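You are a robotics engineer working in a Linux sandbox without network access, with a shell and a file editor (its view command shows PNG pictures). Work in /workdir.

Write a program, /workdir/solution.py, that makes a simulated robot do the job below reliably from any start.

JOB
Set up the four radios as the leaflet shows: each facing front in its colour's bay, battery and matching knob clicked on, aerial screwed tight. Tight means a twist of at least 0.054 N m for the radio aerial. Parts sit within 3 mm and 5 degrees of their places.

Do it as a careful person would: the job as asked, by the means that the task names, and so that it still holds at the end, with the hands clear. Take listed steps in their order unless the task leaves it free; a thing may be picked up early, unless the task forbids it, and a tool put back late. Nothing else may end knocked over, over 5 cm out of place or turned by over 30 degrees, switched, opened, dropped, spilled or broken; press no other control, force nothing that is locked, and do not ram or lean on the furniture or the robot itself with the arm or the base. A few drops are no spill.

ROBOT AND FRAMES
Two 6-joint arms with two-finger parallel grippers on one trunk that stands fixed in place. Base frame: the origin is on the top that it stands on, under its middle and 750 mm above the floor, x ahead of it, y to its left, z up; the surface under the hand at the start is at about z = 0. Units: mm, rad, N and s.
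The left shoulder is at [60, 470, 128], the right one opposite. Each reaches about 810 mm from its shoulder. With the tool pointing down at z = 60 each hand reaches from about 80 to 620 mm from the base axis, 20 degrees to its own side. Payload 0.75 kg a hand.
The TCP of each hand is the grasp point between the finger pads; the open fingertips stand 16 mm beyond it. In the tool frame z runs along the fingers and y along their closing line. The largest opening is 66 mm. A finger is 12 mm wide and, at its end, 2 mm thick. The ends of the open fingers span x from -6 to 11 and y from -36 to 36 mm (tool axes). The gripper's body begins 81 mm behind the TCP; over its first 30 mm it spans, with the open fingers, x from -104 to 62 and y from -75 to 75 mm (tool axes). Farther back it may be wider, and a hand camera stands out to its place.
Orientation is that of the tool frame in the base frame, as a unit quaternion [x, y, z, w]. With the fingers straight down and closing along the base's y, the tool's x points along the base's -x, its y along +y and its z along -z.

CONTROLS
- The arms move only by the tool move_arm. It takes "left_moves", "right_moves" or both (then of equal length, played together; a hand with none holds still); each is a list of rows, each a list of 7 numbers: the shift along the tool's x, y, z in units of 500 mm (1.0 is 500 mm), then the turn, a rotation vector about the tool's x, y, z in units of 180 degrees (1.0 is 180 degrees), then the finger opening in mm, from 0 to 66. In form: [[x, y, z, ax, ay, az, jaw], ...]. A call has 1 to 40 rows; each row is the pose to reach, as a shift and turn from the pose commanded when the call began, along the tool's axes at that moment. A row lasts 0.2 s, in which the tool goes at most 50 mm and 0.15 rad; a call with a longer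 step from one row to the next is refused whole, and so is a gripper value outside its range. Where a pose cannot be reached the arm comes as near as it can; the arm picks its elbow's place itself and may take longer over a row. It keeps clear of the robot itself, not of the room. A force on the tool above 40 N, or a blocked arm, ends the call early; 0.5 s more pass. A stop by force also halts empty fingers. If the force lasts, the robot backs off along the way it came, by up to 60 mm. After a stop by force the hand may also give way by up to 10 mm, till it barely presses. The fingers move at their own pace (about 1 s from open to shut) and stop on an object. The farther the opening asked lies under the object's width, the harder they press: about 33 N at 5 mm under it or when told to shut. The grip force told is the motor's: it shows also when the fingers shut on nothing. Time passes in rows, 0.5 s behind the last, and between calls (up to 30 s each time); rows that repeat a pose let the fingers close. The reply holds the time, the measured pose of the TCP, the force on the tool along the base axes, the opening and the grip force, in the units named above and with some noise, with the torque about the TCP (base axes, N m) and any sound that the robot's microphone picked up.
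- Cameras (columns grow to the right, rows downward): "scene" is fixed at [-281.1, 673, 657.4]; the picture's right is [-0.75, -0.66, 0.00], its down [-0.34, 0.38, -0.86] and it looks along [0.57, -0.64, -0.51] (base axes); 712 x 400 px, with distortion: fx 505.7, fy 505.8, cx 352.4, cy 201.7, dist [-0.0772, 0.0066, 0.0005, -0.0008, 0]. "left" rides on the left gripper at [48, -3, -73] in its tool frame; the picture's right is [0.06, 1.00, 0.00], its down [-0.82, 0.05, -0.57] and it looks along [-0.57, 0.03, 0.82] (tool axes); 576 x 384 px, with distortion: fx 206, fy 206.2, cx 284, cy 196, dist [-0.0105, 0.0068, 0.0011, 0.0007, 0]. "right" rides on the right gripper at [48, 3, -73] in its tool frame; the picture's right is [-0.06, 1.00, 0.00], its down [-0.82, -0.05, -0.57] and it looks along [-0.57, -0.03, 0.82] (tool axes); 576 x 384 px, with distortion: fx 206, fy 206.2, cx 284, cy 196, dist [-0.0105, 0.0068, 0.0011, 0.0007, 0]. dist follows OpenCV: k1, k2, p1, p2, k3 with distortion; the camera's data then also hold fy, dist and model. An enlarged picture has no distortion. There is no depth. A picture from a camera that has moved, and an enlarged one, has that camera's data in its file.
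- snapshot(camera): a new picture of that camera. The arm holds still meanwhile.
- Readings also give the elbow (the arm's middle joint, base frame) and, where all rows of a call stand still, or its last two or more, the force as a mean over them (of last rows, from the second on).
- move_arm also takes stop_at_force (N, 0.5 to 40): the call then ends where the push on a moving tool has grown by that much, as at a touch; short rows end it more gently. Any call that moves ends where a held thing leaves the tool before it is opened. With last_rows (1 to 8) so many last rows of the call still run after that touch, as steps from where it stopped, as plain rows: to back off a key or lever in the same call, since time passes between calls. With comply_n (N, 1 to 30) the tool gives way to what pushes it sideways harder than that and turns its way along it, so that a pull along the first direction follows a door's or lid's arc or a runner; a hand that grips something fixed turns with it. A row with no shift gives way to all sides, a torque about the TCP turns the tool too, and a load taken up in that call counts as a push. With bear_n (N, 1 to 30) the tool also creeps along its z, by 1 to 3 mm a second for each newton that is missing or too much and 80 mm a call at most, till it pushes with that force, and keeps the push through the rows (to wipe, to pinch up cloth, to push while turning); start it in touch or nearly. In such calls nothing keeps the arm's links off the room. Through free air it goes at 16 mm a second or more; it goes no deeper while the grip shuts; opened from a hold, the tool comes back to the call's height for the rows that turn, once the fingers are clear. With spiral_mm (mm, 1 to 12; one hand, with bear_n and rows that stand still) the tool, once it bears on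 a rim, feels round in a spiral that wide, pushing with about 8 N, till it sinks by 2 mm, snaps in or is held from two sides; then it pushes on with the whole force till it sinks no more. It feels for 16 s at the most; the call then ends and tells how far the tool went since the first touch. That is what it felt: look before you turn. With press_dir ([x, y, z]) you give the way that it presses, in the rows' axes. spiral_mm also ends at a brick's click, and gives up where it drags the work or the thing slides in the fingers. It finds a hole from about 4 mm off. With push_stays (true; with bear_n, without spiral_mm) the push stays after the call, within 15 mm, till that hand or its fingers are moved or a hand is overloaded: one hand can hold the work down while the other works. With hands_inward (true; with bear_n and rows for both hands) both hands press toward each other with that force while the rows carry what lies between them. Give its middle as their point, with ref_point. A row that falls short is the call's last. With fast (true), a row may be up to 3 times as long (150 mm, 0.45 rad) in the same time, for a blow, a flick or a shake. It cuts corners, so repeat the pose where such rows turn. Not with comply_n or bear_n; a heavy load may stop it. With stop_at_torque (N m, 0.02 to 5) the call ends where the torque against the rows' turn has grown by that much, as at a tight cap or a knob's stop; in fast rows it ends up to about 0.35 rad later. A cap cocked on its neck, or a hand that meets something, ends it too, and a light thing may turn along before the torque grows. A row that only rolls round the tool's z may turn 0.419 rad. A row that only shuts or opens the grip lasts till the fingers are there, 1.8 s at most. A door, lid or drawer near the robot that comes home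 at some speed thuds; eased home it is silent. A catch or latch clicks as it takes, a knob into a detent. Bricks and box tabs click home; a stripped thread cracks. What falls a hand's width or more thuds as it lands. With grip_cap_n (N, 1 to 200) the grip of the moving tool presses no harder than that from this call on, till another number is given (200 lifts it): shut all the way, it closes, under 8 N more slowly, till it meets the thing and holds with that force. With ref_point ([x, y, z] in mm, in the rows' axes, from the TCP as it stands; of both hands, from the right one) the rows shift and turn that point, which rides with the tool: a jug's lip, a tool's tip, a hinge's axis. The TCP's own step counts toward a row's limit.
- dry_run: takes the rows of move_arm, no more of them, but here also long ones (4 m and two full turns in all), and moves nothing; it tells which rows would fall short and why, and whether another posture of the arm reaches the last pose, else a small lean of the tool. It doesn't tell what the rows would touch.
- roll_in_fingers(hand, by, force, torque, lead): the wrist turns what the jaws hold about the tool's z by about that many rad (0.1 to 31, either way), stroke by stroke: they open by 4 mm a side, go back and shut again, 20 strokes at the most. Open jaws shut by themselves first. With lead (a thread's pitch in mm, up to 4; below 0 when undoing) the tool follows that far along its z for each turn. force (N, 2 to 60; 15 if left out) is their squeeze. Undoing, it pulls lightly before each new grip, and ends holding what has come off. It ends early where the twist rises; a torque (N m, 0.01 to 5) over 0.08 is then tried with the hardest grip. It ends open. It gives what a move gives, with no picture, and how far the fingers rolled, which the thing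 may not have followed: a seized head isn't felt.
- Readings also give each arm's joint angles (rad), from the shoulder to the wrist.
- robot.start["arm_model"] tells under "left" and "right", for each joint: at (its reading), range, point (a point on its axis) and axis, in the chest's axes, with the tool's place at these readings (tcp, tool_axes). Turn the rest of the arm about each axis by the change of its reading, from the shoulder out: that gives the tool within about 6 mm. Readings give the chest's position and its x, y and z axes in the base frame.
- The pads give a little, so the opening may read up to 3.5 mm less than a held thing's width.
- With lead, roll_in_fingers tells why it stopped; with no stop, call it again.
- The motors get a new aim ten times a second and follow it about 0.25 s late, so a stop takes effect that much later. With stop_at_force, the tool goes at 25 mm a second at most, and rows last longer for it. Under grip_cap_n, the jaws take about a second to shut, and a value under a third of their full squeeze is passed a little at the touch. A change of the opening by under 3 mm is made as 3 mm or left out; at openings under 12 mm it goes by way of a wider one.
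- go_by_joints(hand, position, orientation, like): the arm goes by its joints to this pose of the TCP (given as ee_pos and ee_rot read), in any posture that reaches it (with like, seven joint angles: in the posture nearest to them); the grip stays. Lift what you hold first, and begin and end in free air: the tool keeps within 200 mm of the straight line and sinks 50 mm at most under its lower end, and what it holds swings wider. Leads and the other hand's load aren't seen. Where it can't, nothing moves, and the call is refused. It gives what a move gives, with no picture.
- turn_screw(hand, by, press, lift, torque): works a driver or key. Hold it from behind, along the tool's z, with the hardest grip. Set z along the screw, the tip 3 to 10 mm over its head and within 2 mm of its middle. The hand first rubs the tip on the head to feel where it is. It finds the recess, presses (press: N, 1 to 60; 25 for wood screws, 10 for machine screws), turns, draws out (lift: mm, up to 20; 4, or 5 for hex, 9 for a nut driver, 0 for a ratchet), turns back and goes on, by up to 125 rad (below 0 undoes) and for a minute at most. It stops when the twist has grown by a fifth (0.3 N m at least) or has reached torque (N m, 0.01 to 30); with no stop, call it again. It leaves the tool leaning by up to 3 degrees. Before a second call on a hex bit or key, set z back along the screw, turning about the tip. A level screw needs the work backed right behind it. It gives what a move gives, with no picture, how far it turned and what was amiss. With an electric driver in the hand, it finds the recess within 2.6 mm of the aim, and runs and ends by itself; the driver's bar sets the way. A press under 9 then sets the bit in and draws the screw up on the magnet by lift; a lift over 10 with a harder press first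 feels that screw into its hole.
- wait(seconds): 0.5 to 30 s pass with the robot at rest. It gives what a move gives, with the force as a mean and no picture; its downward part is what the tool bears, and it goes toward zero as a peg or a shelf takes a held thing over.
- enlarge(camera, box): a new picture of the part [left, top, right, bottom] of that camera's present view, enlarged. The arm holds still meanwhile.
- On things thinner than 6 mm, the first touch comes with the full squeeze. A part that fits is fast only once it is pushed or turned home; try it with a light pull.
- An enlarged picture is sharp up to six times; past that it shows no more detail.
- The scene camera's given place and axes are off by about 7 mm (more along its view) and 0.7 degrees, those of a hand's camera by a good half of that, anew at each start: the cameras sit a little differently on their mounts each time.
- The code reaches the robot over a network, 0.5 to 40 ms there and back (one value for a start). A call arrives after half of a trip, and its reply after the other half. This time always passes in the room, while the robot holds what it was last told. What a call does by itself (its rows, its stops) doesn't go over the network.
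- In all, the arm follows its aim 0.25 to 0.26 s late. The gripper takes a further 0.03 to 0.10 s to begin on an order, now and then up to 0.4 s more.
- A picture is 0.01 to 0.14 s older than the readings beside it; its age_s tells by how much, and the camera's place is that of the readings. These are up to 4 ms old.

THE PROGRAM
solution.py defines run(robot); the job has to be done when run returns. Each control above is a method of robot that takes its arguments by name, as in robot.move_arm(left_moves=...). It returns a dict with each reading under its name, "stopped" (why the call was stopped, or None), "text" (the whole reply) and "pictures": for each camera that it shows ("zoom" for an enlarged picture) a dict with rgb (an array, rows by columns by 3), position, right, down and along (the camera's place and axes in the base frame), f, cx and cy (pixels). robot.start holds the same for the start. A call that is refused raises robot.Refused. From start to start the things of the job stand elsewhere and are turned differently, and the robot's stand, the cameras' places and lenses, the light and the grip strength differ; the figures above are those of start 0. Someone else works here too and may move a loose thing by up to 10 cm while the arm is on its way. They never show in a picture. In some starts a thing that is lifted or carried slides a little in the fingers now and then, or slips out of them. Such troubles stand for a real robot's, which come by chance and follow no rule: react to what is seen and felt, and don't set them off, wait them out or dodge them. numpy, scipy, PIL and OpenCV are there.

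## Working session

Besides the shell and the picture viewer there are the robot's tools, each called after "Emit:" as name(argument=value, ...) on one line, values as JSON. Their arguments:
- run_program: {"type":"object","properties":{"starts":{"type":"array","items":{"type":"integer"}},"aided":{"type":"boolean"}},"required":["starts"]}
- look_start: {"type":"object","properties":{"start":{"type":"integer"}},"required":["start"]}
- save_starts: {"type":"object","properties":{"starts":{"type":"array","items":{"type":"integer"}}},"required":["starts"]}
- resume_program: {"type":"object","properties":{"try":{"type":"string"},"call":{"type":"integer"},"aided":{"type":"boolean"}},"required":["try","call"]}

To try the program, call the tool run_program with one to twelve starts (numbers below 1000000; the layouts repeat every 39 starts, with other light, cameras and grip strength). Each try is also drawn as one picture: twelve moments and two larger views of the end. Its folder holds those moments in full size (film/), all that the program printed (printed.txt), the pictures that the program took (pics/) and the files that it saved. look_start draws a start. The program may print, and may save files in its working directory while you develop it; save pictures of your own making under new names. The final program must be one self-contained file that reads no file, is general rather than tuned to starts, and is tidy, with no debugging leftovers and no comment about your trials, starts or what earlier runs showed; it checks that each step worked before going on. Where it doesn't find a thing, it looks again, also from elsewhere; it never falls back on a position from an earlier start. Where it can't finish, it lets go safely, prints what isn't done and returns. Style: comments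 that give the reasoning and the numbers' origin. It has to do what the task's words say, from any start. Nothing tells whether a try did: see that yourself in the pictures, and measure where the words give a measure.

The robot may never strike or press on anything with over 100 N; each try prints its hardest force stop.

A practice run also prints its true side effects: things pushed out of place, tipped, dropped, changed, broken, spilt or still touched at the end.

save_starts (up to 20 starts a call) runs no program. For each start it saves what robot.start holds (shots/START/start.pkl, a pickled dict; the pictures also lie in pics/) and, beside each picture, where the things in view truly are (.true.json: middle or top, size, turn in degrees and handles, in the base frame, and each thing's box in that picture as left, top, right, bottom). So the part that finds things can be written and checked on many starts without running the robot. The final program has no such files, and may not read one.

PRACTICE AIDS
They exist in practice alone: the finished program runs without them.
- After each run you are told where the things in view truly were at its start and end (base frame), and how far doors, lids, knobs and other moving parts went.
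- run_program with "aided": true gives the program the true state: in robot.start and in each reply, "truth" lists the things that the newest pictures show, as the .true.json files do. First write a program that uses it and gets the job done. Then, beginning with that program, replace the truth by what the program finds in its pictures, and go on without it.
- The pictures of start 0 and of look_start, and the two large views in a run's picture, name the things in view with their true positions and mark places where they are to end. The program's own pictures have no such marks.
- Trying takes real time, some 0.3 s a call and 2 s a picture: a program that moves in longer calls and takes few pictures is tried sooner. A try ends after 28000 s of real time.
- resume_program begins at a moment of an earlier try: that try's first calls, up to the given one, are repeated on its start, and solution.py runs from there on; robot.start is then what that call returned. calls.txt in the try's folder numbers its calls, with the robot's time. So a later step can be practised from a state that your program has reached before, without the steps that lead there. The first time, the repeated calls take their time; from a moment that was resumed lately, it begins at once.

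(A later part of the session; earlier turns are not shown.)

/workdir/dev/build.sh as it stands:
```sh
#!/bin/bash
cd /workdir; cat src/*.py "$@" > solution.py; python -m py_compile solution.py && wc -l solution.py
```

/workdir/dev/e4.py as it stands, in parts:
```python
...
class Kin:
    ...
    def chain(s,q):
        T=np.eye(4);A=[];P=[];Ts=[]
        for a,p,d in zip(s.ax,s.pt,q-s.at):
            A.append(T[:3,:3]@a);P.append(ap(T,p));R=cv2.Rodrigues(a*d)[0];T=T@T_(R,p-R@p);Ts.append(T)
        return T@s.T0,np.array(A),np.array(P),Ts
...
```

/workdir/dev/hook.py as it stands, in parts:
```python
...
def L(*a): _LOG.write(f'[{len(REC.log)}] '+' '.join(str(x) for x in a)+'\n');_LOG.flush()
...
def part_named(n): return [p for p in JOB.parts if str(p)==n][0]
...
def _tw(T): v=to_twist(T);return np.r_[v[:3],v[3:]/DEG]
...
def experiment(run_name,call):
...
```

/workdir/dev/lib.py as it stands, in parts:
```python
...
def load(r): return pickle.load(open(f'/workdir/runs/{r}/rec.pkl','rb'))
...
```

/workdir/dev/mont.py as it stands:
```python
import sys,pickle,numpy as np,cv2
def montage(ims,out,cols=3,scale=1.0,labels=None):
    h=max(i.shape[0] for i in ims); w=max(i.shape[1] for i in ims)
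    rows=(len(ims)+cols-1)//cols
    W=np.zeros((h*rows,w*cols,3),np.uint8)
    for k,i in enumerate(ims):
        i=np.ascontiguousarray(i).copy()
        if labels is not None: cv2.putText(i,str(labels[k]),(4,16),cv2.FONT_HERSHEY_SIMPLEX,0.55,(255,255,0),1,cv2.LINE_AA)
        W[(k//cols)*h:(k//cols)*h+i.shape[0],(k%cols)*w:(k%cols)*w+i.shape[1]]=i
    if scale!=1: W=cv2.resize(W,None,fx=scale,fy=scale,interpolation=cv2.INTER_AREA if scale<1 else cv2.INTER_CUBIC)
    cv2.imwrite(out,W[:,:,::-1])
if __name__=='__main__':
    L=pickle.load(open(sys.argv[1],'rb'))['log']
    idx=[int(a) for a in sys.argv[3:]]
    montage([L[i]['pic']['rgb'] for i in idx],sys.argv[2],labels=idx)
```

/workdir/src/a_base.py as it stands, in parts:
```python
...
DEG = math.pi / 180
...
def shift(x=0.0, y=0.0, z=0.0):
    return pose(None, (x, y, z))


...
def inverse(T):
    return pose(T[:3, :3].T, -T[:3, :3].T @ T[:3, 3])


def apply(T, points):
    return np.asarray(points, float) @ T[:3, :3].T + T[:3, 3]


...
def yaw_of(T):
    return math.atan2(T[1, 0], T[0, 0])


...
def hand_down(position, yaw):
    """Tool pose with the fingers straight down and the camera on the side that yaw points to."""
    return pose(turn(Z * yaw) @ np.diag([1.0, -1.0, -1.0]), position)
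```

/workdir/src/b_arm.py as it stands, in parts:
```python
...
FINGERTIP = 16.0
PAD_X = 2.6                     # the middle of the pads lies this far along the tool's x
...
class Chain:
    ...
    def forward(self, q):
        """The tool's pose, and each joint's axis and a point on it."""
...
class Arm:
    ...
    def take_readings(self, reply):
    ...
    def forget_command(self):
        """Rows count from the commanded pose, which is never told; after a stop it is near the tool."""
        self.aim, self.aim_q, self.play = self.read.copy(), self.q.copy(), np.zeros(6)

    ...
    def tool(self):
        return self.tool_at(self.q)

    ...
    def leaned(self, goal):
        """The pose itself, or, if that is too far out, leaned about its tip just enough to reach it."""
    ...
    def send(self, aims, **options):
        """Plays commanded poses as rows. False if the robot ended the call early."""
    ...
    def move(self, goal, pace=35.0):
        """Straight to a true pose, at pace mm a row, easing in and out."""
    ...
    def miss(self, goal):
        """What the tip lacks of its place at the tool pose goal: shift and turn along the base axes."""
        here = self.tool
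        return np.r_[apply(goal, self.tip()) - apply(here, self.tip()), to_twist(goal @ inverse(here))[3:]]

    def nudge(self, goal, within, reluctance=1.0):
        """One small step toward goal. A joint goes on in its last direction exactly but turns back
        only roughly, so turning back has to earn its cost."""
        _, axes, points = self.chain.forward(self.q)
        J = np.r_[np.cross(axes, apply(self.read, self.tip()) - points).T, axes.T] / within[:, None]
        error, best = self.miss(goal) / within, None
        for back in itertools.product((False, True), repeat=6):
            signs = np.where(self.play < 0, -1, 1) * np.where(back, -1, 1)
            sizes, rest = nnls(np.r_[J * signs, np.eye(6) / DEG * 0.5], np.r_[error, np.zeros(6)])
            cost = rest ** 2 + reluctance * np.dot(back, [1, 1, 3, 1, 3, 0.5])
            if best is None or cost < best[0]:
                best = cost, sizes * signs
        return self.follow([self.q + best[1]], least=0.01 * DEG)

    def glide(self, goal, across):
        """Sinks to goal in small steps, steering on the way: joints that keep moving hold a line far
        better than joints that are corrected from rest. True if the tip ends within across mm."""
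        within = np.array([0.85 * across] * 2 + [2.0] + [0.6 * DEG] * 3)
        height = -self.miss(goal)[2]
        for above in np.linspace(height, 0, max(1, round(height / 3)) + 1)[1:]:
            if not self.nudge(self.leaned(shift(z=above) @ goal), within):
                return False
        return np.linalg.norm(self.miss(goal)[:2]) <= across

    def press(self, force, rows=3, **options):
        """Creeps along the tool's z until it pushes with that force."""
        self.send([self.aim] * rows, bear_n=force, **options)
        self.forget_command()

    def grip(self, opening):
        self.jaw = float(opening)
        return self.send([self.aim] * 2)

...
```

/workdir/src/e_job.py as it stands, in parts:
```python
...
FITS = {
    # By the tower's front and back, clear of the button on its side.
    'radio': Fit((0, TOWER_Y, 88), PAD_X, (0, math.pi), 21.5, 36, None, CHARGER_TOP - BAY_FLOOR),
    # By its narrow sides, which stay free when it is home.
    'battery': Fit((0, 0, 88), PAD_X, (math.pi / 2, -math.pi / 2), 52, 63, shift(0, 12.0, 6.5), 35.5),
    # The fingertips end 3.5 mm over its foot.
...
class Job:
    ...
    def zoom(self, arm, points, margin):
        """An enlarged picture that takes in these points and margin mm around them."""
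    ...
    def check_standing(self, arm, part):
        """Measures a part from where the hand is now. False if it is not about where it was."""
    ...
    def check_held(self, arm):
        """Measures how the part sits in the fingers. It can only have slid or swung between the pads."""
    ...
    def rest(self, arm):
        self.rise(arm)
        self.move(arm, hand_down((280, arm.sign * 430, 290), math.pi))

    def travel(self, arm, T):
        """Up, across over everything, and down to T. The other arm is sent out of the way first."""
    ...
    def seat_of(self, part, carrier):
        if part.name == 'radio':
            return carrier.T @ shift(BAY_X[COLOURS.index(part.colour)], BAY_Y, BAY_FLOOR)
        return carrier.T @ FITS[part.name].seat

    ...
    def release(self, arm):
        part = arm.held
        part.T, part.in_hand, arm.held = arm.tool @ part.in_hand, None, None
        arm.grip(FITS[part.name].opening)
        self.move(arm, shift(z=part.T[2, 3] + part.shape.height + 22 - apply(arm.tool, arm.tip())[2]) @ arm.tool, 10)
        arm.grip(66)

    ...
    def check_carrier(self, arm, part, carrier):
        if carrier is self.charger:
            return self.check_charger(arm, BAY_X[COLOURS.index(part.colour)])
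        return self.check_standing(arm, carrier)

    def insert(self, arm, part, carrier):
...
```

```bash
cd /workdir; grep -v 'sight\|glide\|press' runs/015_start0/log.txt | cut -c1-150 | sed 's/the left tool went since the first touch//' | tail -n +120 | awk '/TRIAL|IN|SP|!!/{print last; print; last=""; next}{last=$0}' | grep -v '^$'; grep 'sight.*radio' runs/015_start0/log.txt | cut -c1-100 | tail -22
```

```text
[421]    n [ 1.7  0.3  4.1 -1.6 -0.5] [-0.6  1.7  6.2]
[421]   IN 9
[425] TRIAL 10 [ 1.  -1.5]
[439]    n [ 1.3 -1.8  8.3 -0.3  2.8] [-3.   5.2 -1.7]
[443] TRIAL 11 [-1.5 -1.1]
[451]    n [-1.3 -0.6  7.3  0.8 -1. ] [2.9 0.7 3. ]
[452]   !! move_arm [': [4.8, 8.7, 1.3]']
[454]   SP 3 [-0.9  3.9  8.8 -2.6 -1.7] 14.2
[459] TRIAL 12 [-1.2  1.3]
[469]    n [ 1.2 -1.4  4.1  1.4  0.9] [-0.2  1.7  0.1]
[469]   IN 10
[473] TRIAL 13 [ 1.3 -1.2]
[486]    n [ 1.4 -1.1 20.1 -0.1  2.4] [ 0.6 -0.5  1.7]
[487]   !! move_arm [': [1.0, -1.1, -0.1]']
[489]   SP 2 [4.  1.8 6.9 0.2 1.9] 18.4
[493] TRIAL 14 [-0.9  1.5]
[495]    n [-0.8  1.3  3.8  0.6 -0.2] [ 0.7 -3.6  1.5]
[495]   IN 2
[499] TRIAL 15 [-1.8 -0.1]
[504]    n [-0.7  0.5 18.9  0.8  1. ] [-1.2  3.9 -0.1]
[505]   !! move_arm [': [4.3, 6.5, 0.1]']
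[507]   SP 3 [-5.8  5.7  7.2  1.5  2.2] 18.3
[511] TRIAL 16 [1.1 1.5]
[521]    n [-0.4 -0.2  3.6  0.  -1.5] [ 0.9 -1.7  7.5]
[521]   IN 10
[525] TRIAL 17 [-1.7  0.6]
[537]    n [-1.5  1.   5.4  0.9  2.8] [-0.8 -1.9 -0.4]
[538]   !! move_arm [': [-0.4, 0.2, -0.5]']
[540]   SP 2 [ 0.2  0.4  2.9 -0.4  1.3] 17.3
[544] TRIAL 18 [0.3 1.8]
[558]    n [ 0.3  0.1 10.8  1.7  1.4] [-0.5  1.1 -0.2]
[562] TRIAL 19 [-0.5  1.7]
[570]    n [-0.5  1.9  7.  -1.6 -0.1] [ 0.4 -1.8  4.2]
[571]   !! move_arm [': [6.9, 1.1, -5.8]', 'heard: snap', 'stopped in row 3 (left hand): it sank and bears aga
[573]   SP 3 [-2.6  9.2  1.4 -1.3  0.1] 13.2
[577] TRIAL 20 [ 0.9 -1.5]
[591]    n [ 0.2  0.7 10.3  1.2  2.5] [-1.9  1.9 -0.7]
[595] TRIAL 21 [-0.7  1.7]
[601]    n [-1.   1.8  7.3 -0.9  0.1] [ 2.2 -2.4  4.4]
[602]   !! move_arm [': [-1.7, 1.3, -3.8]']
[604]   SP 2 [ 0.1 -0.8  3.4 -0.3 -0.2] 16.8
[608] TRIAL 22 [-1.7 -0.5]
[621]    n [ 0.5 -0.   3.7  0.5  2.1] [-0.8  3.6 -1.7]
[621]   IN 13
[625] TRIAL 23 [1.5 1. ]
[394]     sight 21 red radio  sup 0.91 n 121 d [ 0.3 -0.7 -0.6  0.1  0.   0.4]
[412]     sight 23 red radio  sup 0.91 n 130 d [-0.3 -0.4  0.   0.1  0.  -0.3]
[425]     sight 25 red radio  sup 0.51 n 112 d [ 5.5  7.5 -0.8  0.2  0.2 -3. ]
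[443]     sight 27 red radio  sup 0.43 n 144 d [-4.6 -6.7  0.6 -0.1 -0.1 13.5]
[454]     sight 29 red radio  sup 0.50 n 130 d [-8.4 -0.9  0.  -0.  -0.3  8.3]
[459]     sight 31 red radio  sup 0.90 n 142 d [ 3.4 -5.9  1.4 -0.3  0.2 -5.7]
[473]     sight 33 red radio  sup 0.90 n 124 d [ 0.3 -0.1  0.2 -0.  -0.1  0. ]
[489]     sight 35 red radio  sup 0.91 n 125 d [-0.3 -0.  -0.2  0.1 -0.  -0. ]
[493]     sight 37 red radio  sup 0.89 n 119 d [ 0.3  0.2  0.4 -0.1 -0.  -0.1]
[499]     sight 39 red radio  sup 0.37 n 150 d [-2.7 -2.6  0.8 -0.2 -0.2  5. ]
[507]     sight 41 red radio  sup 0.86 n 137 d [ 0.   0.4 -0.4 -0.1  0.1  0.1]
[511]     sight 43 red radio  sup 0.92 n 119 d [ 0.1 -0.1 -0.1  0.  -0.  -0.1]
[525]     sight 45 red radio  sup 0.55 n 126 d [-0.8 -0.9  0.3 -0.2 -0.2 -0.6]
[540]     sight 47 red radio  sup 0.87 n 117 d [-0.2  1.4  0.5 -0.3 -0.1  0.6]
[544]     sight 49 red radio  sup 0.45 n 128 d [-0.2  0.3  0.8 -0.2 -0.2 -0.4]
[562]     sight 51 red radio  sup 0.90 n 137 d [ 0.7 -1.1 -0.7  0.2  0.3 -0. ]
[573]     sight 53 red radio  sup 0.89 n 144 d [ 0.1  0.3 -0.1  0.1  0.1  0.5]
[577]     sight 55 red radio  sup 0.90 n 133 d [-0.1 -0.1  0.1  0.  -0.  -0.6]
[595]     sight 57 red radio  sup 0.89 n 134 d [ 0.2  0.  -0.2  0.   0.  -0.1]
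[604]     sight 59 red radio  sup 0.94 n 120 d [-0.4  0.5  0.5 -0.1 -0.9 -0. ]
[608]     sight 61 red radio  sup 0.91 n 140 d [-0.1 -0.9 -0.4  0.1  0.7 -0.1]
[625]     sight 63 red radio  sup 0.48 n 135 d [-0.6  0.4  0.3  0.1  0.3  2. ]
```

```bash
cd /workdir; cat > dev/x5.py <<'E'
@experiment('015_start0',309)
def _(job,arm):
    carrier=part_named('red radio');part=arm.held;fit=FITS['aerial']
    def where(): return _tw(inverse(job.seat_of(part,carrier))@arm.tool@part.in_hand)
    job.check_held(arm);job.check_carrier(arm,part,carrier);L('IN',where(),arm.q/DEG)
    arm.press(4,6);L('P',where())
    home=arm.tool.copy()
    for k in range(8):
        r=job.robot.roll_in_fingers(hand=arm.side,by=4,force=10,torque=0.06,lead=0.75)
        arm.take_readings(r);arm.forget_command();L('ROLL',_tw(inverse(home)@arm.tool),arm.q[5]/DEG,arm.force,r['left_wrist_torque'],arm.width,r['time_s'],[(t['centre'],t.get('turn')) for t in r.get('truth',[]) if 'aerial' in t['name'] and t['centre'][2]>100])
        job.zoom(arm,apply(job.seat_of(part,carrier),[(0,0,0),(0,0,30)]),15)
        L([t for t in REC.log[-1][2].get('truth',[]) if 'aerial' in t['name'] and t['centre'][2]>100])
        if r['stopped']: break
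    arm.jaw=26;job.release(arm);part.T=job.seat_of(part,carrier)
    job.check_standing(arm,part);job.check_carrier(arm,part,carrier)
E
dev/build.sh dev/hook.py dev/x5.py
```

```text
1398 solution.py
```

Emit:
resume_program(try="015_start0", call=309, aided=true)

```text
start 0: the program ran to its end; ended at 468 s after 18 calls; force stops 0; side effects: none; picture: runs/016_start0/film.png
truly, at the start (base frame, mm): radio charger middle [258.0, -42.0, 17.0], turned -96.0 degrees; red crew radio middle [368.0, -425.0, 63.0], turned -90.0 degrees; yellow crew radio middle [364.0, 319.0, 63.0], turned -90.0 degrees; green crew radio middle [383.0, -301.0, 63.0], turned -149.0 degrees; blue crew radio middle [376.0, 210.0, 63.0], turned -2.0 degrees; radio battery middle [298.0, -425.0, 55.0], turned -90.0 degrees; red channel knob middle [220.0, 292.0, 18.0], turned -90.0 degrees; radio aerial middle [224.0, -396.0, 40.0], turned -90.0 degrees; yellow channel knob middle [220.0, 172.0, 18.0], turned -90.0 degrees; radio battery middle [298.0, -305.0, 55.0], turned -90.0 degrees; green channel knob middle [222.0, -428.0, 18.0], turned -59.0 degrees; radio aerial middle [224.0, -276.0, 40.0], turned -90.0 degrees; radio battery middle [294.0, 199.0, 55.0], turned -90.0 degrees; blue channel knob middle [224.0, -332.0, 18.0], turned -90.0 degrees; radio aerial middle [220.0, 228.0, 40.0], turned -90.0 degrees; crew radio parts board middle [296.0, -365.0, 12.0], turned -90.0 degrees
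truly, at the end (base frame, mm): radio charger middle [258.0, -42.0, 17.0], turned -96.0 degrees; red crew radio middle [284.0, 72.0, 66.0], turned -96.0 degrees; yellow crew radio middle [364.0, 319.0, 63.0], turned -90.0 degrees; green crew radio middle [383.0, -301.0, 63.0], turned -149.0 degrees; blue crew radio middle [376.0, 210.0, 63.0], turned -2.0 degrees; radio battery middle [298.0, -425.0, 55.0], turned -90.0 degrees; red channel knob middle [274.0, 60.0, 120.0], turned 27.0 degrees; radio aerial middle [224.0, -396.0, 40.0], turned -90.0 degrees; radio battery middle [296.0, 71.0, 74.0], turned -96.0 degrees; yellow channel knob middle [220.0, 172.0, 18.0], turned -90.0 degrees; radio aerial middle [277.0, 85.0, 141.0], turned -46.0 degrees; radio battery middle [298.0, -305.0, 55.0], turned -90.0 degrees; green channel knob middle [222.0, -428.0, 18.0], turned -59.0 degrees; radio aerial middle [224.0, -276.0, 40.0], turned -90.0 degrees; radio battery middle [294.0, 199.0, 55.0], turned -90.0 degrees; blue channel knob middle [224.0, -332.0, 18.0], turned -90.0 degrees
```

```bash
cd /workdir; cut -c1-420 runs/016_start0/log.txt; cat runs/016_start0/printed.txt | tail -5; python - <<'E'
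import sys;sys.path.insert(0,'dev')
from lib import *
st,log,notes=load('016_start0')
ims=[l[2]['pictures']['zoom']['rgb'] for l in log if l[0]=='enlarge']
montage(ims[2:8],'pics/a.png',scale=0.8)
E
```

```text
[310]     sight 0 aerial held sup 0.83 n 63 d [-0.1  0.4  0.1  0.9  0.2 -0. ]
[311]     sight 1 red radio  sup 0.87 n 111 d [ 0.   0.2  0.1  0.2 -0.1  0.2]
[311] IN [  0.5   0.3   2.8   0.1  -0.1 134.4] [62.5 17.8 81.6 -4.6 80.4 54.3]
[312]      press 4 {} tip [287.8  85.2 113.7] F [-1.8  2.5  4.3] w 12.7 t 360.5
[312] P [  0.4   0.2   2.7   0.3  -0.  134.3]
[313]   !! roll_in_fingers ['fingers rolled: 3.997', 'strokes: 3']
[313] ROLL [ 0.7 -1.3 -2.3 -0.8  0.6 47.1] 7.414571058286569 [ 0.2  1.2 -0.2] [0.02, 0.0, -0.01] 22.3 378.7 [([277.0, 86.0, 144.0], None)]
[314] [{'name': 'radio aerial', 'centre': [277.0, 86.0, 144.0], 'size': [14.0, 14.0, 62.0], 'yaw': 78.0, 'tilt': 0, 'foot_top_z': [113.0, 175.0]}]
[315]   !! roll_in_fingers ['fingers rolled: 3.997', 'strokes: 3']
[315] ROLL [ 0.6 -1.9 -5.  -0.6  1.1 94.6] -40.04337410398805 [-1.   0.9  0. ] [-0.01, 0.04, 0.02] 22.3 396.1 [([277.0, 86.0, 143.0], None)]
[316] [{'name': 'radio aerial', 'centre': [277.0, 86.0, 143.0], 'size': [14.0, 14.0, 62.0], 'yaw': -149.0, 'tilt': 0, 'foot_top_z': [112.0, 174.0]}]
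[317]   !! roll_in_fingers ['fingers rolled: 3.997', 'strokes: 3']
[317] ROLL [  0.1  -2.8  -8.8  -0.    1.6 142.4] -87.87463274945422 [0.1 1.9 1. ] [0.05, 0.04, 0.01] 22.3 413.8 [([277.0, 86.0, 142.0], None)]
[318] [{'name': 'radio aerial', 'centre': [277.0, 86.0, 142.0], 'size': [14.0, 14.0, 62.0], 'yaw': -16.0, 'tilt': 0, 'foot_top_z': [111.0, 173.0]}]
[319]   !! roll_in_fingers ['fingers rolled: 3.997', 'strokes: 2']
[319] ROLL [  -0.5   -3.6  -14.8   -0.5   -2.2 -170.2] -135.11629624044747 [-0.7  0.8 -0.8] [0.04, 0.01, 0.04] 22.3 430.7 [([277.0, 86.0, 142.0], None)]
[320] [{'name': 'radio aerial', 'centre': [277.0, 86.0, 142.0], 'size': [14.0, 14.0, 62.0], 'yaw': 118.0, 'tilt': 0, 'foot_top_z': [111.0, 173.0]}]
[321]   !! roll_in_fingers ['fingers rolled: 3.508', 'strokes: 4', 'stopped: the twist at the wrist rose to the torque asked for']
[321] ROLL [-0.9 -2.5 -9.2 -0.8  1.  32.6] 21.62437244112746 [ 0.3 -1.5  1. ] [0.06, 0.01, 0.02] 18.0 463.0 [([277.0, 85.0, 141.0], None)]
[322] [{'name': 'radio aerial', 'centre': [277.0, 85.0, 141.0], 'size': [14.0, 14.0, 62.0], 'yaw': -46.0, 'tilt': 0, 'foot_top_z': [110.0, 172.0]}]
[326]     sight 2 aerial  sup 0.91 n 107 d [ 0.7  0.   0.5 -0.1 -0.   0. ]
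[327]     sight 3 red radio  sup 0.78 n 153 d [ 0.1 -0.1 -0.8  0.2  0.   0.7]
```

View /workdir/pics/a.png

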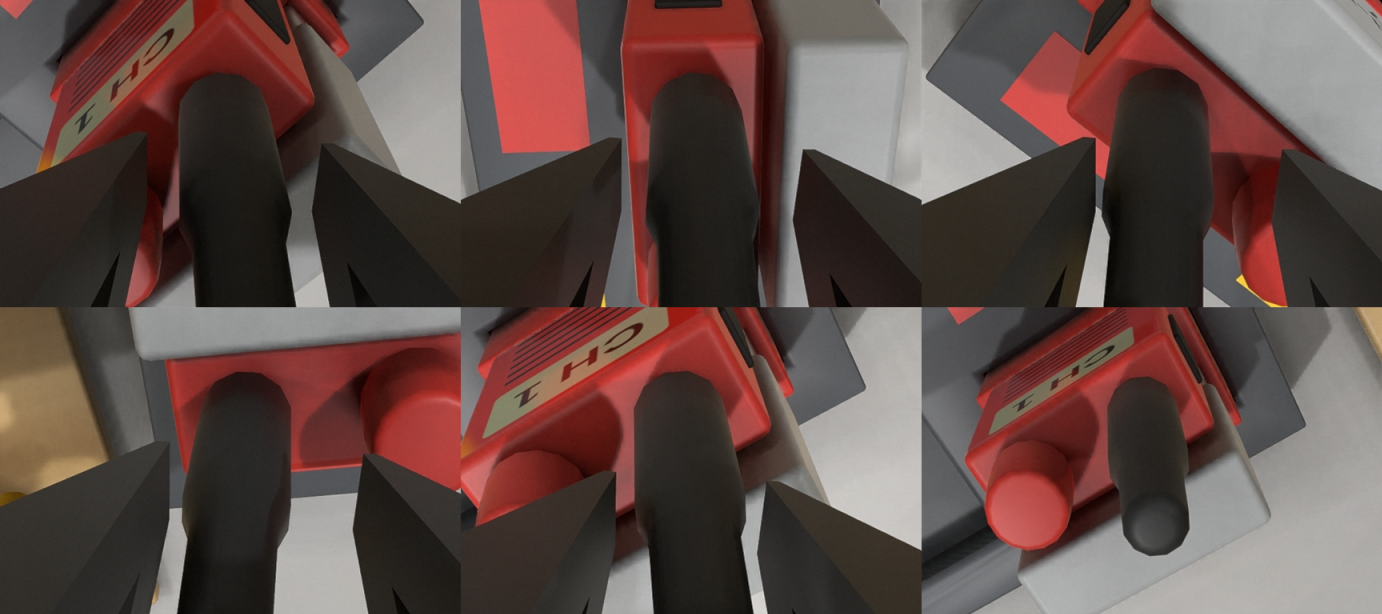

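```bash
cd /workdir; cat > dev/x6.py <<'E'
@experiment('016_start0',322)
def _(job,arm):
    carrier=part_named('red radio');part=arm.held;fit=FITS['aerial']
    def tr(r): return [(t['centre'],t['yaw']) for t in r.get('truth',[]) if 'aerial' in t['name'] and t['centre'][2]>100]
    for tq,F in ((0.06,10),(0.06,20),(0.08,20),(0.08,20),(0.1,20),(0.12,20),(0.16,20),(0.2,20),(0.3,30),(0.45,30)):
        arm.jaw=26.
        T=hand_down(apply(job.seat_of(part,carrier),(0,0,36)),yaw_of(arm.tool))
        arm.glide(T,0.5)
        r=job.robot.roll_in_fingers(hand=arm.side,by=2,force=F,torque=tq,lead=1.0)
        arm.take_readings(r);arm.forget_command();L('ROLL',tq,F,arm.miss(T)[:3],arm.q[5]/DEG,arm.force,r['left_wrist_torque'],arm.width,r['time_s'])
        job.zoom(arm,apply(job.seat_of(part,carrier),[(0,0,0),(0,0,30)]),15)
        L(tr(REC.log[-1][2]))
    arm.jaw=26;job.release(arm);part.T=job.seat_of(part,carrier)
E
dev/build.sh dev/hook.py dev/x6.py
```

```text
1396 solution.py
```

Emit:
resume_program(try="016_start0", call=322, aided=true)

```text
start 0: the program ran to its end; ended at 463 s after 0 calls; force stops 0; side effects: none; picture: runs/017_start0/film.png
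truly, at the start (base frame, mm): radio charger middle [258.0, -42.0, 17.0], turned -96.0 degrees; red crew radio middle [368.0, -425.0, 63.0], turned -90.0 degrees; yellow crew radio middle [364.0, 319.0, 63.0], turned -90.0 degrees; green crew radio middle [383.0, -301.0, 63.0], turned -149.0 degrees; blue crew radio middle [376.0, 210.0, 63.0], turned -2.0 degrees; radio battery middle [298.0, -425.0, 55.0], turned -90.0 degrees; red channel knob middle [220.0, 292.0, 18.0], turned -90.0 degrees; radio aerial middle [224.0, -396.0, 40.0], turned -90.0 degrees; yellow channel knob middle [220.0, 172.0, 18.0], turned -90.0 degrees; radio battery middle [298.0, -305.0, 55.0], turned -90.0 degrees; green channel knob middle [222.0, -428.0, 18.0], turned -59.0 degrees; radio aerial middle [224.0, -276.0, 40.0], turned -90.0 degrees; radio battery middle [294.0, 199.0, 55.0], turned -90.0 degrees; blue channel knob middle [224.0, -332.0, 18.0], turned -90.0 degrees; radio aerial middle [220.0, 228.0, 40.0], turned -90.0 degrees; crew radio parts board middle [296.0, -365.0, 12.0], turned -90.0 degrees
truly, at the end (base frame, mm): radio charger middle [258.0, -42.0, 17.0], turned -96.0 degrees; red crew radio middle [284.0, 72.0, 66.0], turned -96.0 degrees; yellow crew radio middle [364.0, 319.0, 63.0], turned -90.0 degrees; green crew radio middle [383.0, -301.0, 63.0], turned -149.0 degrees; blue crew radio middle [376.0, 210.0, 63.0], turned -2.0 degrees; radio battery middle [298.0, -425.0, 55.0], turned -90.0 degrees; red channel knob middle [274.0, 60.0, 120.0], turned 27.0 degrees; radio aerial middle [224.0, -396.0, 40.0], turned -90.0 degrees; radio battery middle [296.0, 71.0, 74.0], turned -96.0 degrees; yellow channel knob middle [220.0, 172.0, 18.0],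 turned -90.0 degrees; radio aerial middle [277.0, 85.0, 141.0], turned -46.0 degrees; radio battery middle [298.0, -305.0, 55.0], turned -90.0 degrees; green channel knob middle [222.0, -428.0, 18.0], turned -59.0 degrees; radio aerial middle [224.0, -276.0, 40.0], turned -90.0 degrees; radio battery middle [294.0, 199.0, 55.0], turned -90.0 degrees; blue channel knob middle [224.0, -332.0, 18.0], turned -90.0 degrees
lution.py", line 1390, in _
    T=hand_down(apply(job.seat_of(part,carrier),(0,0,36)),yaw_of(arm.tool))
                      ~~~~~~~~~~~^^^^^^^^^^^^^^
  File "solution.py", line 1115, in seat_of
    if part.name == 'radio':
       ^^^^^^^^^
AttributeError: 'NoneType' object has no attribute 'name'
```

```bash
cd /workdir; sed -i "s/part=arm.held;/part=max([p for p in job.parts if p.name=='aerial'],key=lambda p:p.T[2,3]);/; s/    arm.jaw=26;job.release.*/    arm.grip(26);job.move(arm,shift(z=60)@arm.tool,10)/" dev/x6.py; dev/build.sh dev/hook.py dev/x6.py
```

```text
1396 solution.py
```

Emit:
resume_program(try="016_start0", call=322, aided=true)

```text
start 0: the program ran to its end; ended at 629 s after 35 calls; force stops 0; side effects: none; picture: runs/018_start0/film.png
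truly, at the start (base frame, mm): radio charger middle [258.0, -42.0, 17.0], turned -96.0 degrees; red crew radio middle [368.0, -425.0, 63.0], turned -90.0 degrees; yellow crew radio middle [364.0, 319.0, 63.0], turned -90.0 degrees; green crew radio middle [383.0, -301.0, 63.0], turned -149.0 degrees; blue crew radio middle [376.0, 210.0, 63.0], turned -2.0 degrees; radio battery middle [298.0, -425.0, 55.0], turned -90.0 degrees; red channel knob middle [220.0, 292.0, 18.0], turned -90.0 degrees; radio aerial middle [224.0, -396.0, 40.0], turned -90.0 degrees; yellow channel knob middle [220.0, 172.0, 18.0], turned -90.0 degrees; radio battery middle [298.0, -305.0, 55.0], turned -90.0 degrees; green channel knob middle [222.0, -428.0, 18.0], turned -59.0 degrees; radio aerial middle [224.0, -276.0, 40.0], turned -90.0 degrees; radio battery middle [294.0, 199.0, 55.0], turned -90.0 degrees; blue channel knob middle [224.0, -332.0, 18.0], turned -90.0 degrees; radio aerial middle [220.0, 228.0, 40.0], turned -90.0 degrees; crew radio parts board middle [296.0, -365.0, 12.0], turned -90.0 degrees
truly, at the end (base frame, mm): radio charger middle [258.0, -42.0, 17.0], turned -96.0 degrees; red crew radio middle [284.0, 72.0, 66.0], turned -97.0 degrees; yellow crew radio middle [364.0, 319.0, 63.0], turned -90.0 degrees; green crew radio middle [383.0, -301.0, 63.0], turned -149.0 degrees; blue crew radio middle [376.0, 210.0, 63.0], turned -2.0 degrees; radio battery middle [298.0, -425.0, 55.0], turned -90.0 degrees; red channel knob middle [273.0, 60.0, 120.0], turned 27.0 degrees; radio aerial middle [224.0, -396.0, 40.0], turned -90.0 degrees; radio battery middle [296.0, 71.0, 74.0], turned -98.0 degrees; yellow channel knob middle [220.0, 172.0, 18.0],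 turned -90.0 degrees; radio aerial middle [277.0, 86.0, 141.0], turned -52.0 degrees; radio battery middle [298.0, -305.0, 55.0], turned -90.0 degrees; green channel knob middle [222.0, -428.0, 18.0], turned -59.0 degrees; radio aerial middle [224.0, -276.0, 40.0], turned -90.0 degrees; radio battery middle [294.0, 199.0, 55.0], turned -90.0 degrees; blue channel knob middle [224.0, -332.0, 18.0], turned -90.0 degrees
```

```bash
cd /workdir; grep -v glide runs/018_start0/log.txt | cut -c1-220
```

```text
[327]   !! roll_in_fingers ['fingers rolled: 0.14', 'strokes: 2', 'stopped: the twist at the wrist rose to the torque asked for']
[327] ROLL 0.06 10 [-0.3 -1.8 -0.1] 9.721316978373736 [ 0.9 -1.5  0.3] [0.08, 0.04, -0.01] 22.3 478.2
[328] [([277.0, 86.0, 141.0], -46.0)]
[330]   !! roll_in_fingers ['fingers rolled: 0.0', 'strokes: 2', 'stopped: the twist at the wrist rose to the torque asked for']
[330] ROLL 0.06 20 [0.  0.4 0.8] 3.117198907515179 [-0.6  1.  -1.5] [-0.08, -0.04, 0.01] 22.0 491.0
[331] [([277.0, 86.0, 141.0], -48.0)]
[333]   !! roll_in_fingers ['fingers rolled: 0.0', 'strokes: 2', 'stopped: the twist at the wrist rose to the torque asked for']
[333] ROLL 0.08 20 [-0.7 -0.5  1.3] -5.6253774538693975 [ 1.3 -0.1  0.8] [0.08, 0.04, 0.0] 21.7 503.6
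[334] [([277.0, 86.0, 141.0], -49.0)]
[336]   !! roll_in_fingers ['fingers rolled: 0.087', 'strokes: 2', 'stopped: the twist at the wrist rose to the torque asked for']
[336] ROLL 0.08 20 [ 0.5 -0.   0.9] -14.355846481344456 [-0.6  0.2 -0.3] [-0.09, -0.08, -0.02] 22.0 516.0
[337] [([277.0, 86.0, 141.0], -49.0)]
[339]   !! roll_in_fingers ['fingers rolled: 0.0', 'strokes: 2', 'stopped: the twist at the wrist rose to the torque asked for']
[339] ROLL 0.1 20 [-0.2 -0.   1.8] -24.372184113088323 [ 0.6 -2.2  1.1] [0.08, 0.03, 0.0] 21.7 528.1
[340] [([277.0, 86.0, 141.0], -49.0)]
[342]   !! roll_in_fingers ['fingers rolled: 0.227', 'strokes: 2', 'stopped: the twist at the wrist rose to the torque asked for']
[342] ROLL 0.12 20 [-0.2 -1.9  1.6] -35.63555249237391 [-0.7  1.2 -2. ] [-0.11, 0.01, -0.04] 22.0 540.8
[343] [([277.0, 86.0, 141.0], -49.0)]
[345]   !! roll_in_fingers ['fingers rolled: 2.007', 'strokes: 3']
[345] ROLL 0.16 20 [-1.3  1.7 -1.5] -149.39577311706705 [ 1.1 -1.5  1. ] [0.07, 0.03, 0.02] 22.0 558.5
[346] [([277.0, 86.0, 141.0], -52.0)]
[348]   !! roll_in_fingers ['fingers rolled: 2.007', 'strokes: 2']
[348] ROLL 0.2 20 [ 2.8 -0.4  1.5] -141.78981735715172 [ 0.2 -1.9 -0.6] [-0.03, -0.05, 0.0] 22.0 580.9
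[349] [([277.0, 86.0, 141.0], -52.0)]
[351]   !! roll_in_fingers ['fingers rolled: 2.007', 'strokes: 2']
[351] ROLL 0.3 30 [1.  0.3 0.3] -134.8624810746458 [ 0.4 -0.7 -0.1] [-0.02, -0.03, 0.04] 21.4 603.2
[352] [([277.0, 86.0, 141.0], -52.0)]
[354]   !! roll_in_fingers ['fingers rolled: 2.007', 'strokes: 2']
[354] ROLL 0.45 30 [-0.6  1.  -1.6] -127.48882392146938 [-2.   2.9 -0.7] [-0.01, -0.04, -0.02] 20.8 625.7
[355] [([277.0, 86.0, 141.0], -52.0)]
```

```bash
cd /workdir; cat > dev/x7.py <<'E'
@experiment('013_start0',243)
def _(job,arm):
    carrier=part_named('red radio')
    def tr(n): return [(t['centre'],t['yaw'],t.get('foot_top_z')) for t in REC.log[-1][2].get('truth',[]) if n in t['name'] and t['centre'][1]<100 and t['centre'][1]>30]
    for name,opts in (('red knob',{}),('battery',dict(comply_n=2))):
        part=min([p for p in job.parts if str(p)==name],key=lambda p:np.linalg.norm(p.T[:2,3]-carrier.T[:2,3]))
        top=job.seat_of(part,carrier)@shift(z=part.shape.height+(0 if 'knob' in name else 10))
        T=hand_down(top[:3,3]+FINGERTIP*Z,yaw_of(carrier.T)-90*DEG)@shift(x=-PAD_X)
        arm.grip(0);job.travel(arm,shift(z=16)@T);arm.glide(shift(z=3)@T,0.7)
        for F in (6,10,14,18,22,26):
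            arm.clicked=False
            arm.press(F,12,**opts);L(name,F,-arm.miss(T)[:3],arm.miss(T)[3:]/DEG,arm.clicked)
            job.zoom(arm,[top[:3,3]],25);L(tr(part.name),tr('crew radio'))
        job.move(arm,shift(z=30)@T,8)
E
dev/build.sh dev/hook.py dev/x7.py
```

```text
1397 solution.py
```

Emit:
resume_program(try="013_start0", call=243, aided=true)

```text
start 0: the program ran to its end; ended at 359 s after 42 calls; force stops 0; side effects: none; picture: runs/019_start0/film.png
truly, at the start (base frame, mm): radio charger middle [258.0, -42.0, 17.0], turned -96.0 degrees; red crew radio middle [368.0, -425.0, 63.0], turned -90.0 degrees; yellow crew radio middle [364.0, 319.0, 63.0], turned -90.0 degrees; green crew radio middle [383.0, -301.0, 63.0], turned -149.0 degrees; blue crew radio middle [376.0, 210.0, 63.0], turned -2.0 degrees; radio battery middle [298.0, -425.0, 55.0], turned -90.0 degrees; red channel knob middle [220.0, 292.0, 18.0], turned -90.0 degrees; radio aerial middle [224.0, -396.0, 40.0], turned -90.0 degrees; yellow channel knob middle [220.0, 172.0, 18.0], turned -90.0 degrees; radio battery middle [298.0, -305.0, 55.0], turned -90.0 degrees; green channel knob middle [222.0, -428.0, 18.0], turned -59.0 degrees; radio aerial middle [224.0, -276.0, 40.0], turned -90.0 degrees; radio battery middle [294.0, 199.0, 55.0], turned -90.0 degrees; blue channel knob middle [224.0, -332.0, 18.0], turned -90.0 degrees; radio aerial middle [220.0, 228.0, 40.0], turned -90.0 degrees; crew radio parts board middle [296.0, -365.0, 12.0], turned -90.0 degrees
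truly, at the end (base frame, mm): radio charger middle [258.0, -42.0, 17.0], turned -96.0 degrees; red crew radio middle [285.0, 72.0, 66.0], turned -96.0 degrees; yellow crew radio middle [364.0, 319.0, 63.0], turned -90.0 degrees; green crew radio middle [383.0, -301.0, 63.0], turned -149.0 degrees; blue crew radio middle [376.0, 210.0, 63.0], turned -2.0 degrees; radio battery middle [298.0, -425.0, 55.0], turned -90.0 degrees; red channel knob middle [274.0, 59.0, 119.0], turned 18.0 degrees; radio aerial middle [224.0, -396.0, 40.0], turned -90.0 degrees; radio battery middle [296.0, 71.0, 64.0], turned -96.0 degrees; yellow channel knob middle [220.0, 172.0, 18.0], turned -90.0 degrees; radio aerial middle [220.0, 348.0, 40.0], turned -90.0 degrees; radio battery middle [298.0, -305.0, 55.0], turned -90.0 degrees; green channel knob middle [222.0, -428.0, 18.0], turned -59.0 degrees; radio aerial middle [224.0, -276.0, 40.0], turned -90.0 degrees; radio battery middle [294.0, 199.0, 55.0], turned -90.0 degrees; blue channel knob middle [224.0, -332.0, 18.0], turned -90.0 degrees
```

```bash
cd /workdir; grep -v glide runs/019_start0/log.txt | cut -c1-220
```

```text
[252]      press 6 {} tip [287.7  59.5 128.6] F [ 0.1 -0.7 11.8] w 0.0 t 315.6
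[252] red knob 6 [ 0.4 -0.1  1.9] [-0.  -0.2  0. ] False
[253] [([274.0, 60.0, 120.0], 18.0, [111.0, 128.0])] [([284.0, 72.0, 65.0], -97.0, [12.0, 119.0])]
[254]      press 10 {} tip [287.7  59.5 128.6] F [ 0.2  0.8 11.1] w 0.0 t 318.6
[254] red knob 10 [ 0.4 -0.1  1.9] [-0.  -0.2  0. ] False
[255] [([274.0, 59.0, 120.0], 18.0, [111.0, 128.0])] [([285.0, 72.0, 65.0], -97.0, [12.0, 119.0])]
[256]   !! move_arm ['heard: snap']
[256]      press 14 {} tip [287.7  59.5 127.9] F [-0.1  1.  11.2] w 0.0 t 321.6
[256] red knob 14 [ 0.4 -0.2  1.2] [ 0.4 -0.   0.1] True
[257] [([274.0, 59.0, 119.0], 18.0, [110.0, 127.0])] [([285.0, 72.0, 66.0], -97.0, [12.0, 119.0])]
[258]      press 18 {} tip [287.9  58.9 127.9] F [ 0.3  0.3 18.8] w 0.0 t 324.6
[258] red knob 18 [ 0.6 -0.7  1.2] [1.  0.2 0.1] False
[259] [([274.0, 59.0, 119.0], 18.0, [110.0, 127.0])] [([285.0, 72.0, 66.0], -96.0, [12.0, 119.0])]
[260]      press 22 {} tip [288.   58.3 128.2] F [-1.5  2.9 23.5] w 0.0 t 327.6
[260] red knob 22 [ 0.7 -1.4  1.5] [ 1.6  0.5 -0.1] False
[261] [([274.0, 58.0, 119.0], 18.0, [110.0, 128.0])] [([285.0, 71.0, 66.0], -96.0, [12.0, 120.0])]
[262]      press 26 {} tip [288.2  57.3 128.2] F [-2.7  1.8 28.2] w 0.0 t 330.6
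[262] red knob 26 [ 0.9 -2.4  1.5] [2.  0.6 0. ] False
[263] [([274.0, 57.0, 119.0], 18.0, [110.0, 128.0])] [([285.0, 71.0, 66.0], -96.0, [12.0, 120.0])]
[273]      press 6 {'comply_n': 2} tip [309.9  68.6 118.7] F [-0.3 -0.5  7.6] w 0.0 t 341.6
[273] battery 6 [ 0.  -1.3 -1.5] [ 0.2  0.5 -0.2] False
[274] [([296.0, 71.0, 72.0], -97.0, [26.0, 118.0])] [([285.0, 72.0, 66.0], -96.0, [12.0, 119.0])]
[275]   !! move_arm ['heard: snap']
[275]      press 10 {'comply_n': 2} tip [310.1  67.9 111.4] F [-0.1 -0.6  7.8] w 0.0 t 344.6
[275] battery 10 [ 0.2 -1.9 -8.9] [ 0.5  0.7 -0.1] True
[276] [([296.0, 71.0, 64.0], -97.0, [18.0, 111.0])] [([285.0, 72.0, 66.0], -96.0, [12.0, 119.0])]
[277]      press 14 {'comply_n': 2} tip [310.5  67.9 110.8] F [-0.1  0.8 17.5] w 0.0 t 347.6
[277] battery 14 [ 0.6 -2.  -9.4] [ 0.8  0.8 -0.3] False
[278] [([297.0, 70.0, 64.0], -97.0, [18.0, 110.0])] [([285.0, 72.0, 65.0], -96.0, [12.0, 119.0])]
[279]      press 18 {'comply_n': 2} tip [310.3  68.  110.7] F [-1.2  1.5 20. ] w 0.0 t 350.6
[279] battery 18 [ 0.4 -1.9 -9.6] [ 1.   0.4 -0.3] False
[280] [([297.0, 70.0, 64.0], -97.0, [18.0, 110.0])] [([285.0, 72.0, 65.0], -96.0, [12.0, 119.0])]
[281]      press 22 {'comply_n': 2} tip [311.4  67.8 110.3] F [-1.7  4.1 27.2] w 0.0 t 353.6
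[281] battery 22 [ 1.5 -2.1 -9.9] [ 1.5 -0.  -0.4] False
[282] [([297.0, 70.0, 64.0], -97.0, [17.0, 110.0])] [([285.0, 72.0, 65.0], -96.0, [12.0, 119.0])]
[283]      press 26 {'comply_n': 2} tip [311.2  68.  110.3] F [-1.6  4.8 21.9] w 0.0 t 356.6
[283] battery 26 [  1.3  -1.9 -10. ] [ 2.1 -1.4 -0.6] False
[284] [([297.0, 70.0, 64.0], -96.0, [18.0, 110.0])] [([285.0, 72.0, 65.0], -96.0, [12.0, 119.0])]
```

```bash
cd /workdir; python - <<'E'
import pickle
st,log,notes=pickle.load(open('runs/016_start0/rec.pkl','rb'))
r=[l[2] for l in log if l[0]=='roll_in_fingers'][-1];print({k:v for k,v in r.items() if k not in('text','truth') and 'left' not in k and 'right' not in k})
E
python - <<'E'
s=open('/workdir/src/b_arm.py').read()
a=s.index("    def glide(self");b=s.index("    def press(self")
s=s[:a]+'''    def glide(self, goal, touch=math.inf):
        """Sinks to goal in steps of 3 mm, steering on the way: joints that keep moving hold a line far
        better than joints that are corrected from rest. Ends early once the tool bears touch N more."""
        height, free = -self.miss(goal)[2], self.force[2]
        for above in np.linspace(height, 0, max(1, round(height / 3)) + 1)[1:]:
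            if not self.nudge(self.leaned(shift(z=above) @ goal)) or self.force[2] - free > touch:
                break

'''+s[b:]
s=s.replace("    def nudge(self, goal, within, reluctance=1.0):","    def nudge(self, goal):")
s=s.replace("""        _, axes, points = self.chain.forward(self.q)
        J = np.r_[np.cross(axes, apply(self.read""","""        within = np.array([0.45, 0.45, 2.0, 0.6 * DEG, 0.6 * DEG, 0.6 * DEG])    # errors that count alike
        _, axes, points = self.chain.forward(self.q)
        J = np.r_[np.cross(axes, apply(self.read""")
s=s.replace("cost = rest ** 2 + reluctance * np.dot(","cost = rest ** 2 + np.dot(")
a=s.index("    def press(self");
s=s[:a]+'''    def press(self, force, seconds=2.4, **options):
        """Creeps along the tool's z until it pushes with that force."""
        self.send([self.aim] * round(seconds / 0.2), bear_n=force, **options)
        self.forget_command()

    def roll(self, angle, torque, pitch):
        """Screws what is between the fingers. Gives how far they rolled and whether the torque was reached."""
        self.take_readings(self.robot.roll_in_fingers(hand=self.side, by=angle, force=12, torque=torque, lead=pitch))
        self.forget_command()
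        self.jaw = self.width
        return self.reply['fingers rolled'], 'torque' in (self.reply['stopped'] or '')

    def grip(self, opening):
        self.jaw = float(opening)
        self.send([self.aim] * 2)
'''
open('/workdir/src/b_arm.py','w').write(s)
E
```

```text
{'stopped': 'the twist at the wrist rose to the torque asked for', 'time_s': 463.0, 'chest position': [0.0, 0.1, 128.1], 'chest axes': [[1.0, 0.0, 0.0], [0.0, 1.0, 0.0], [0.0, 0.0, 1.0]], 'fingers rolled': 3.508, 'strokes': 4, 'pictures': {}}
```

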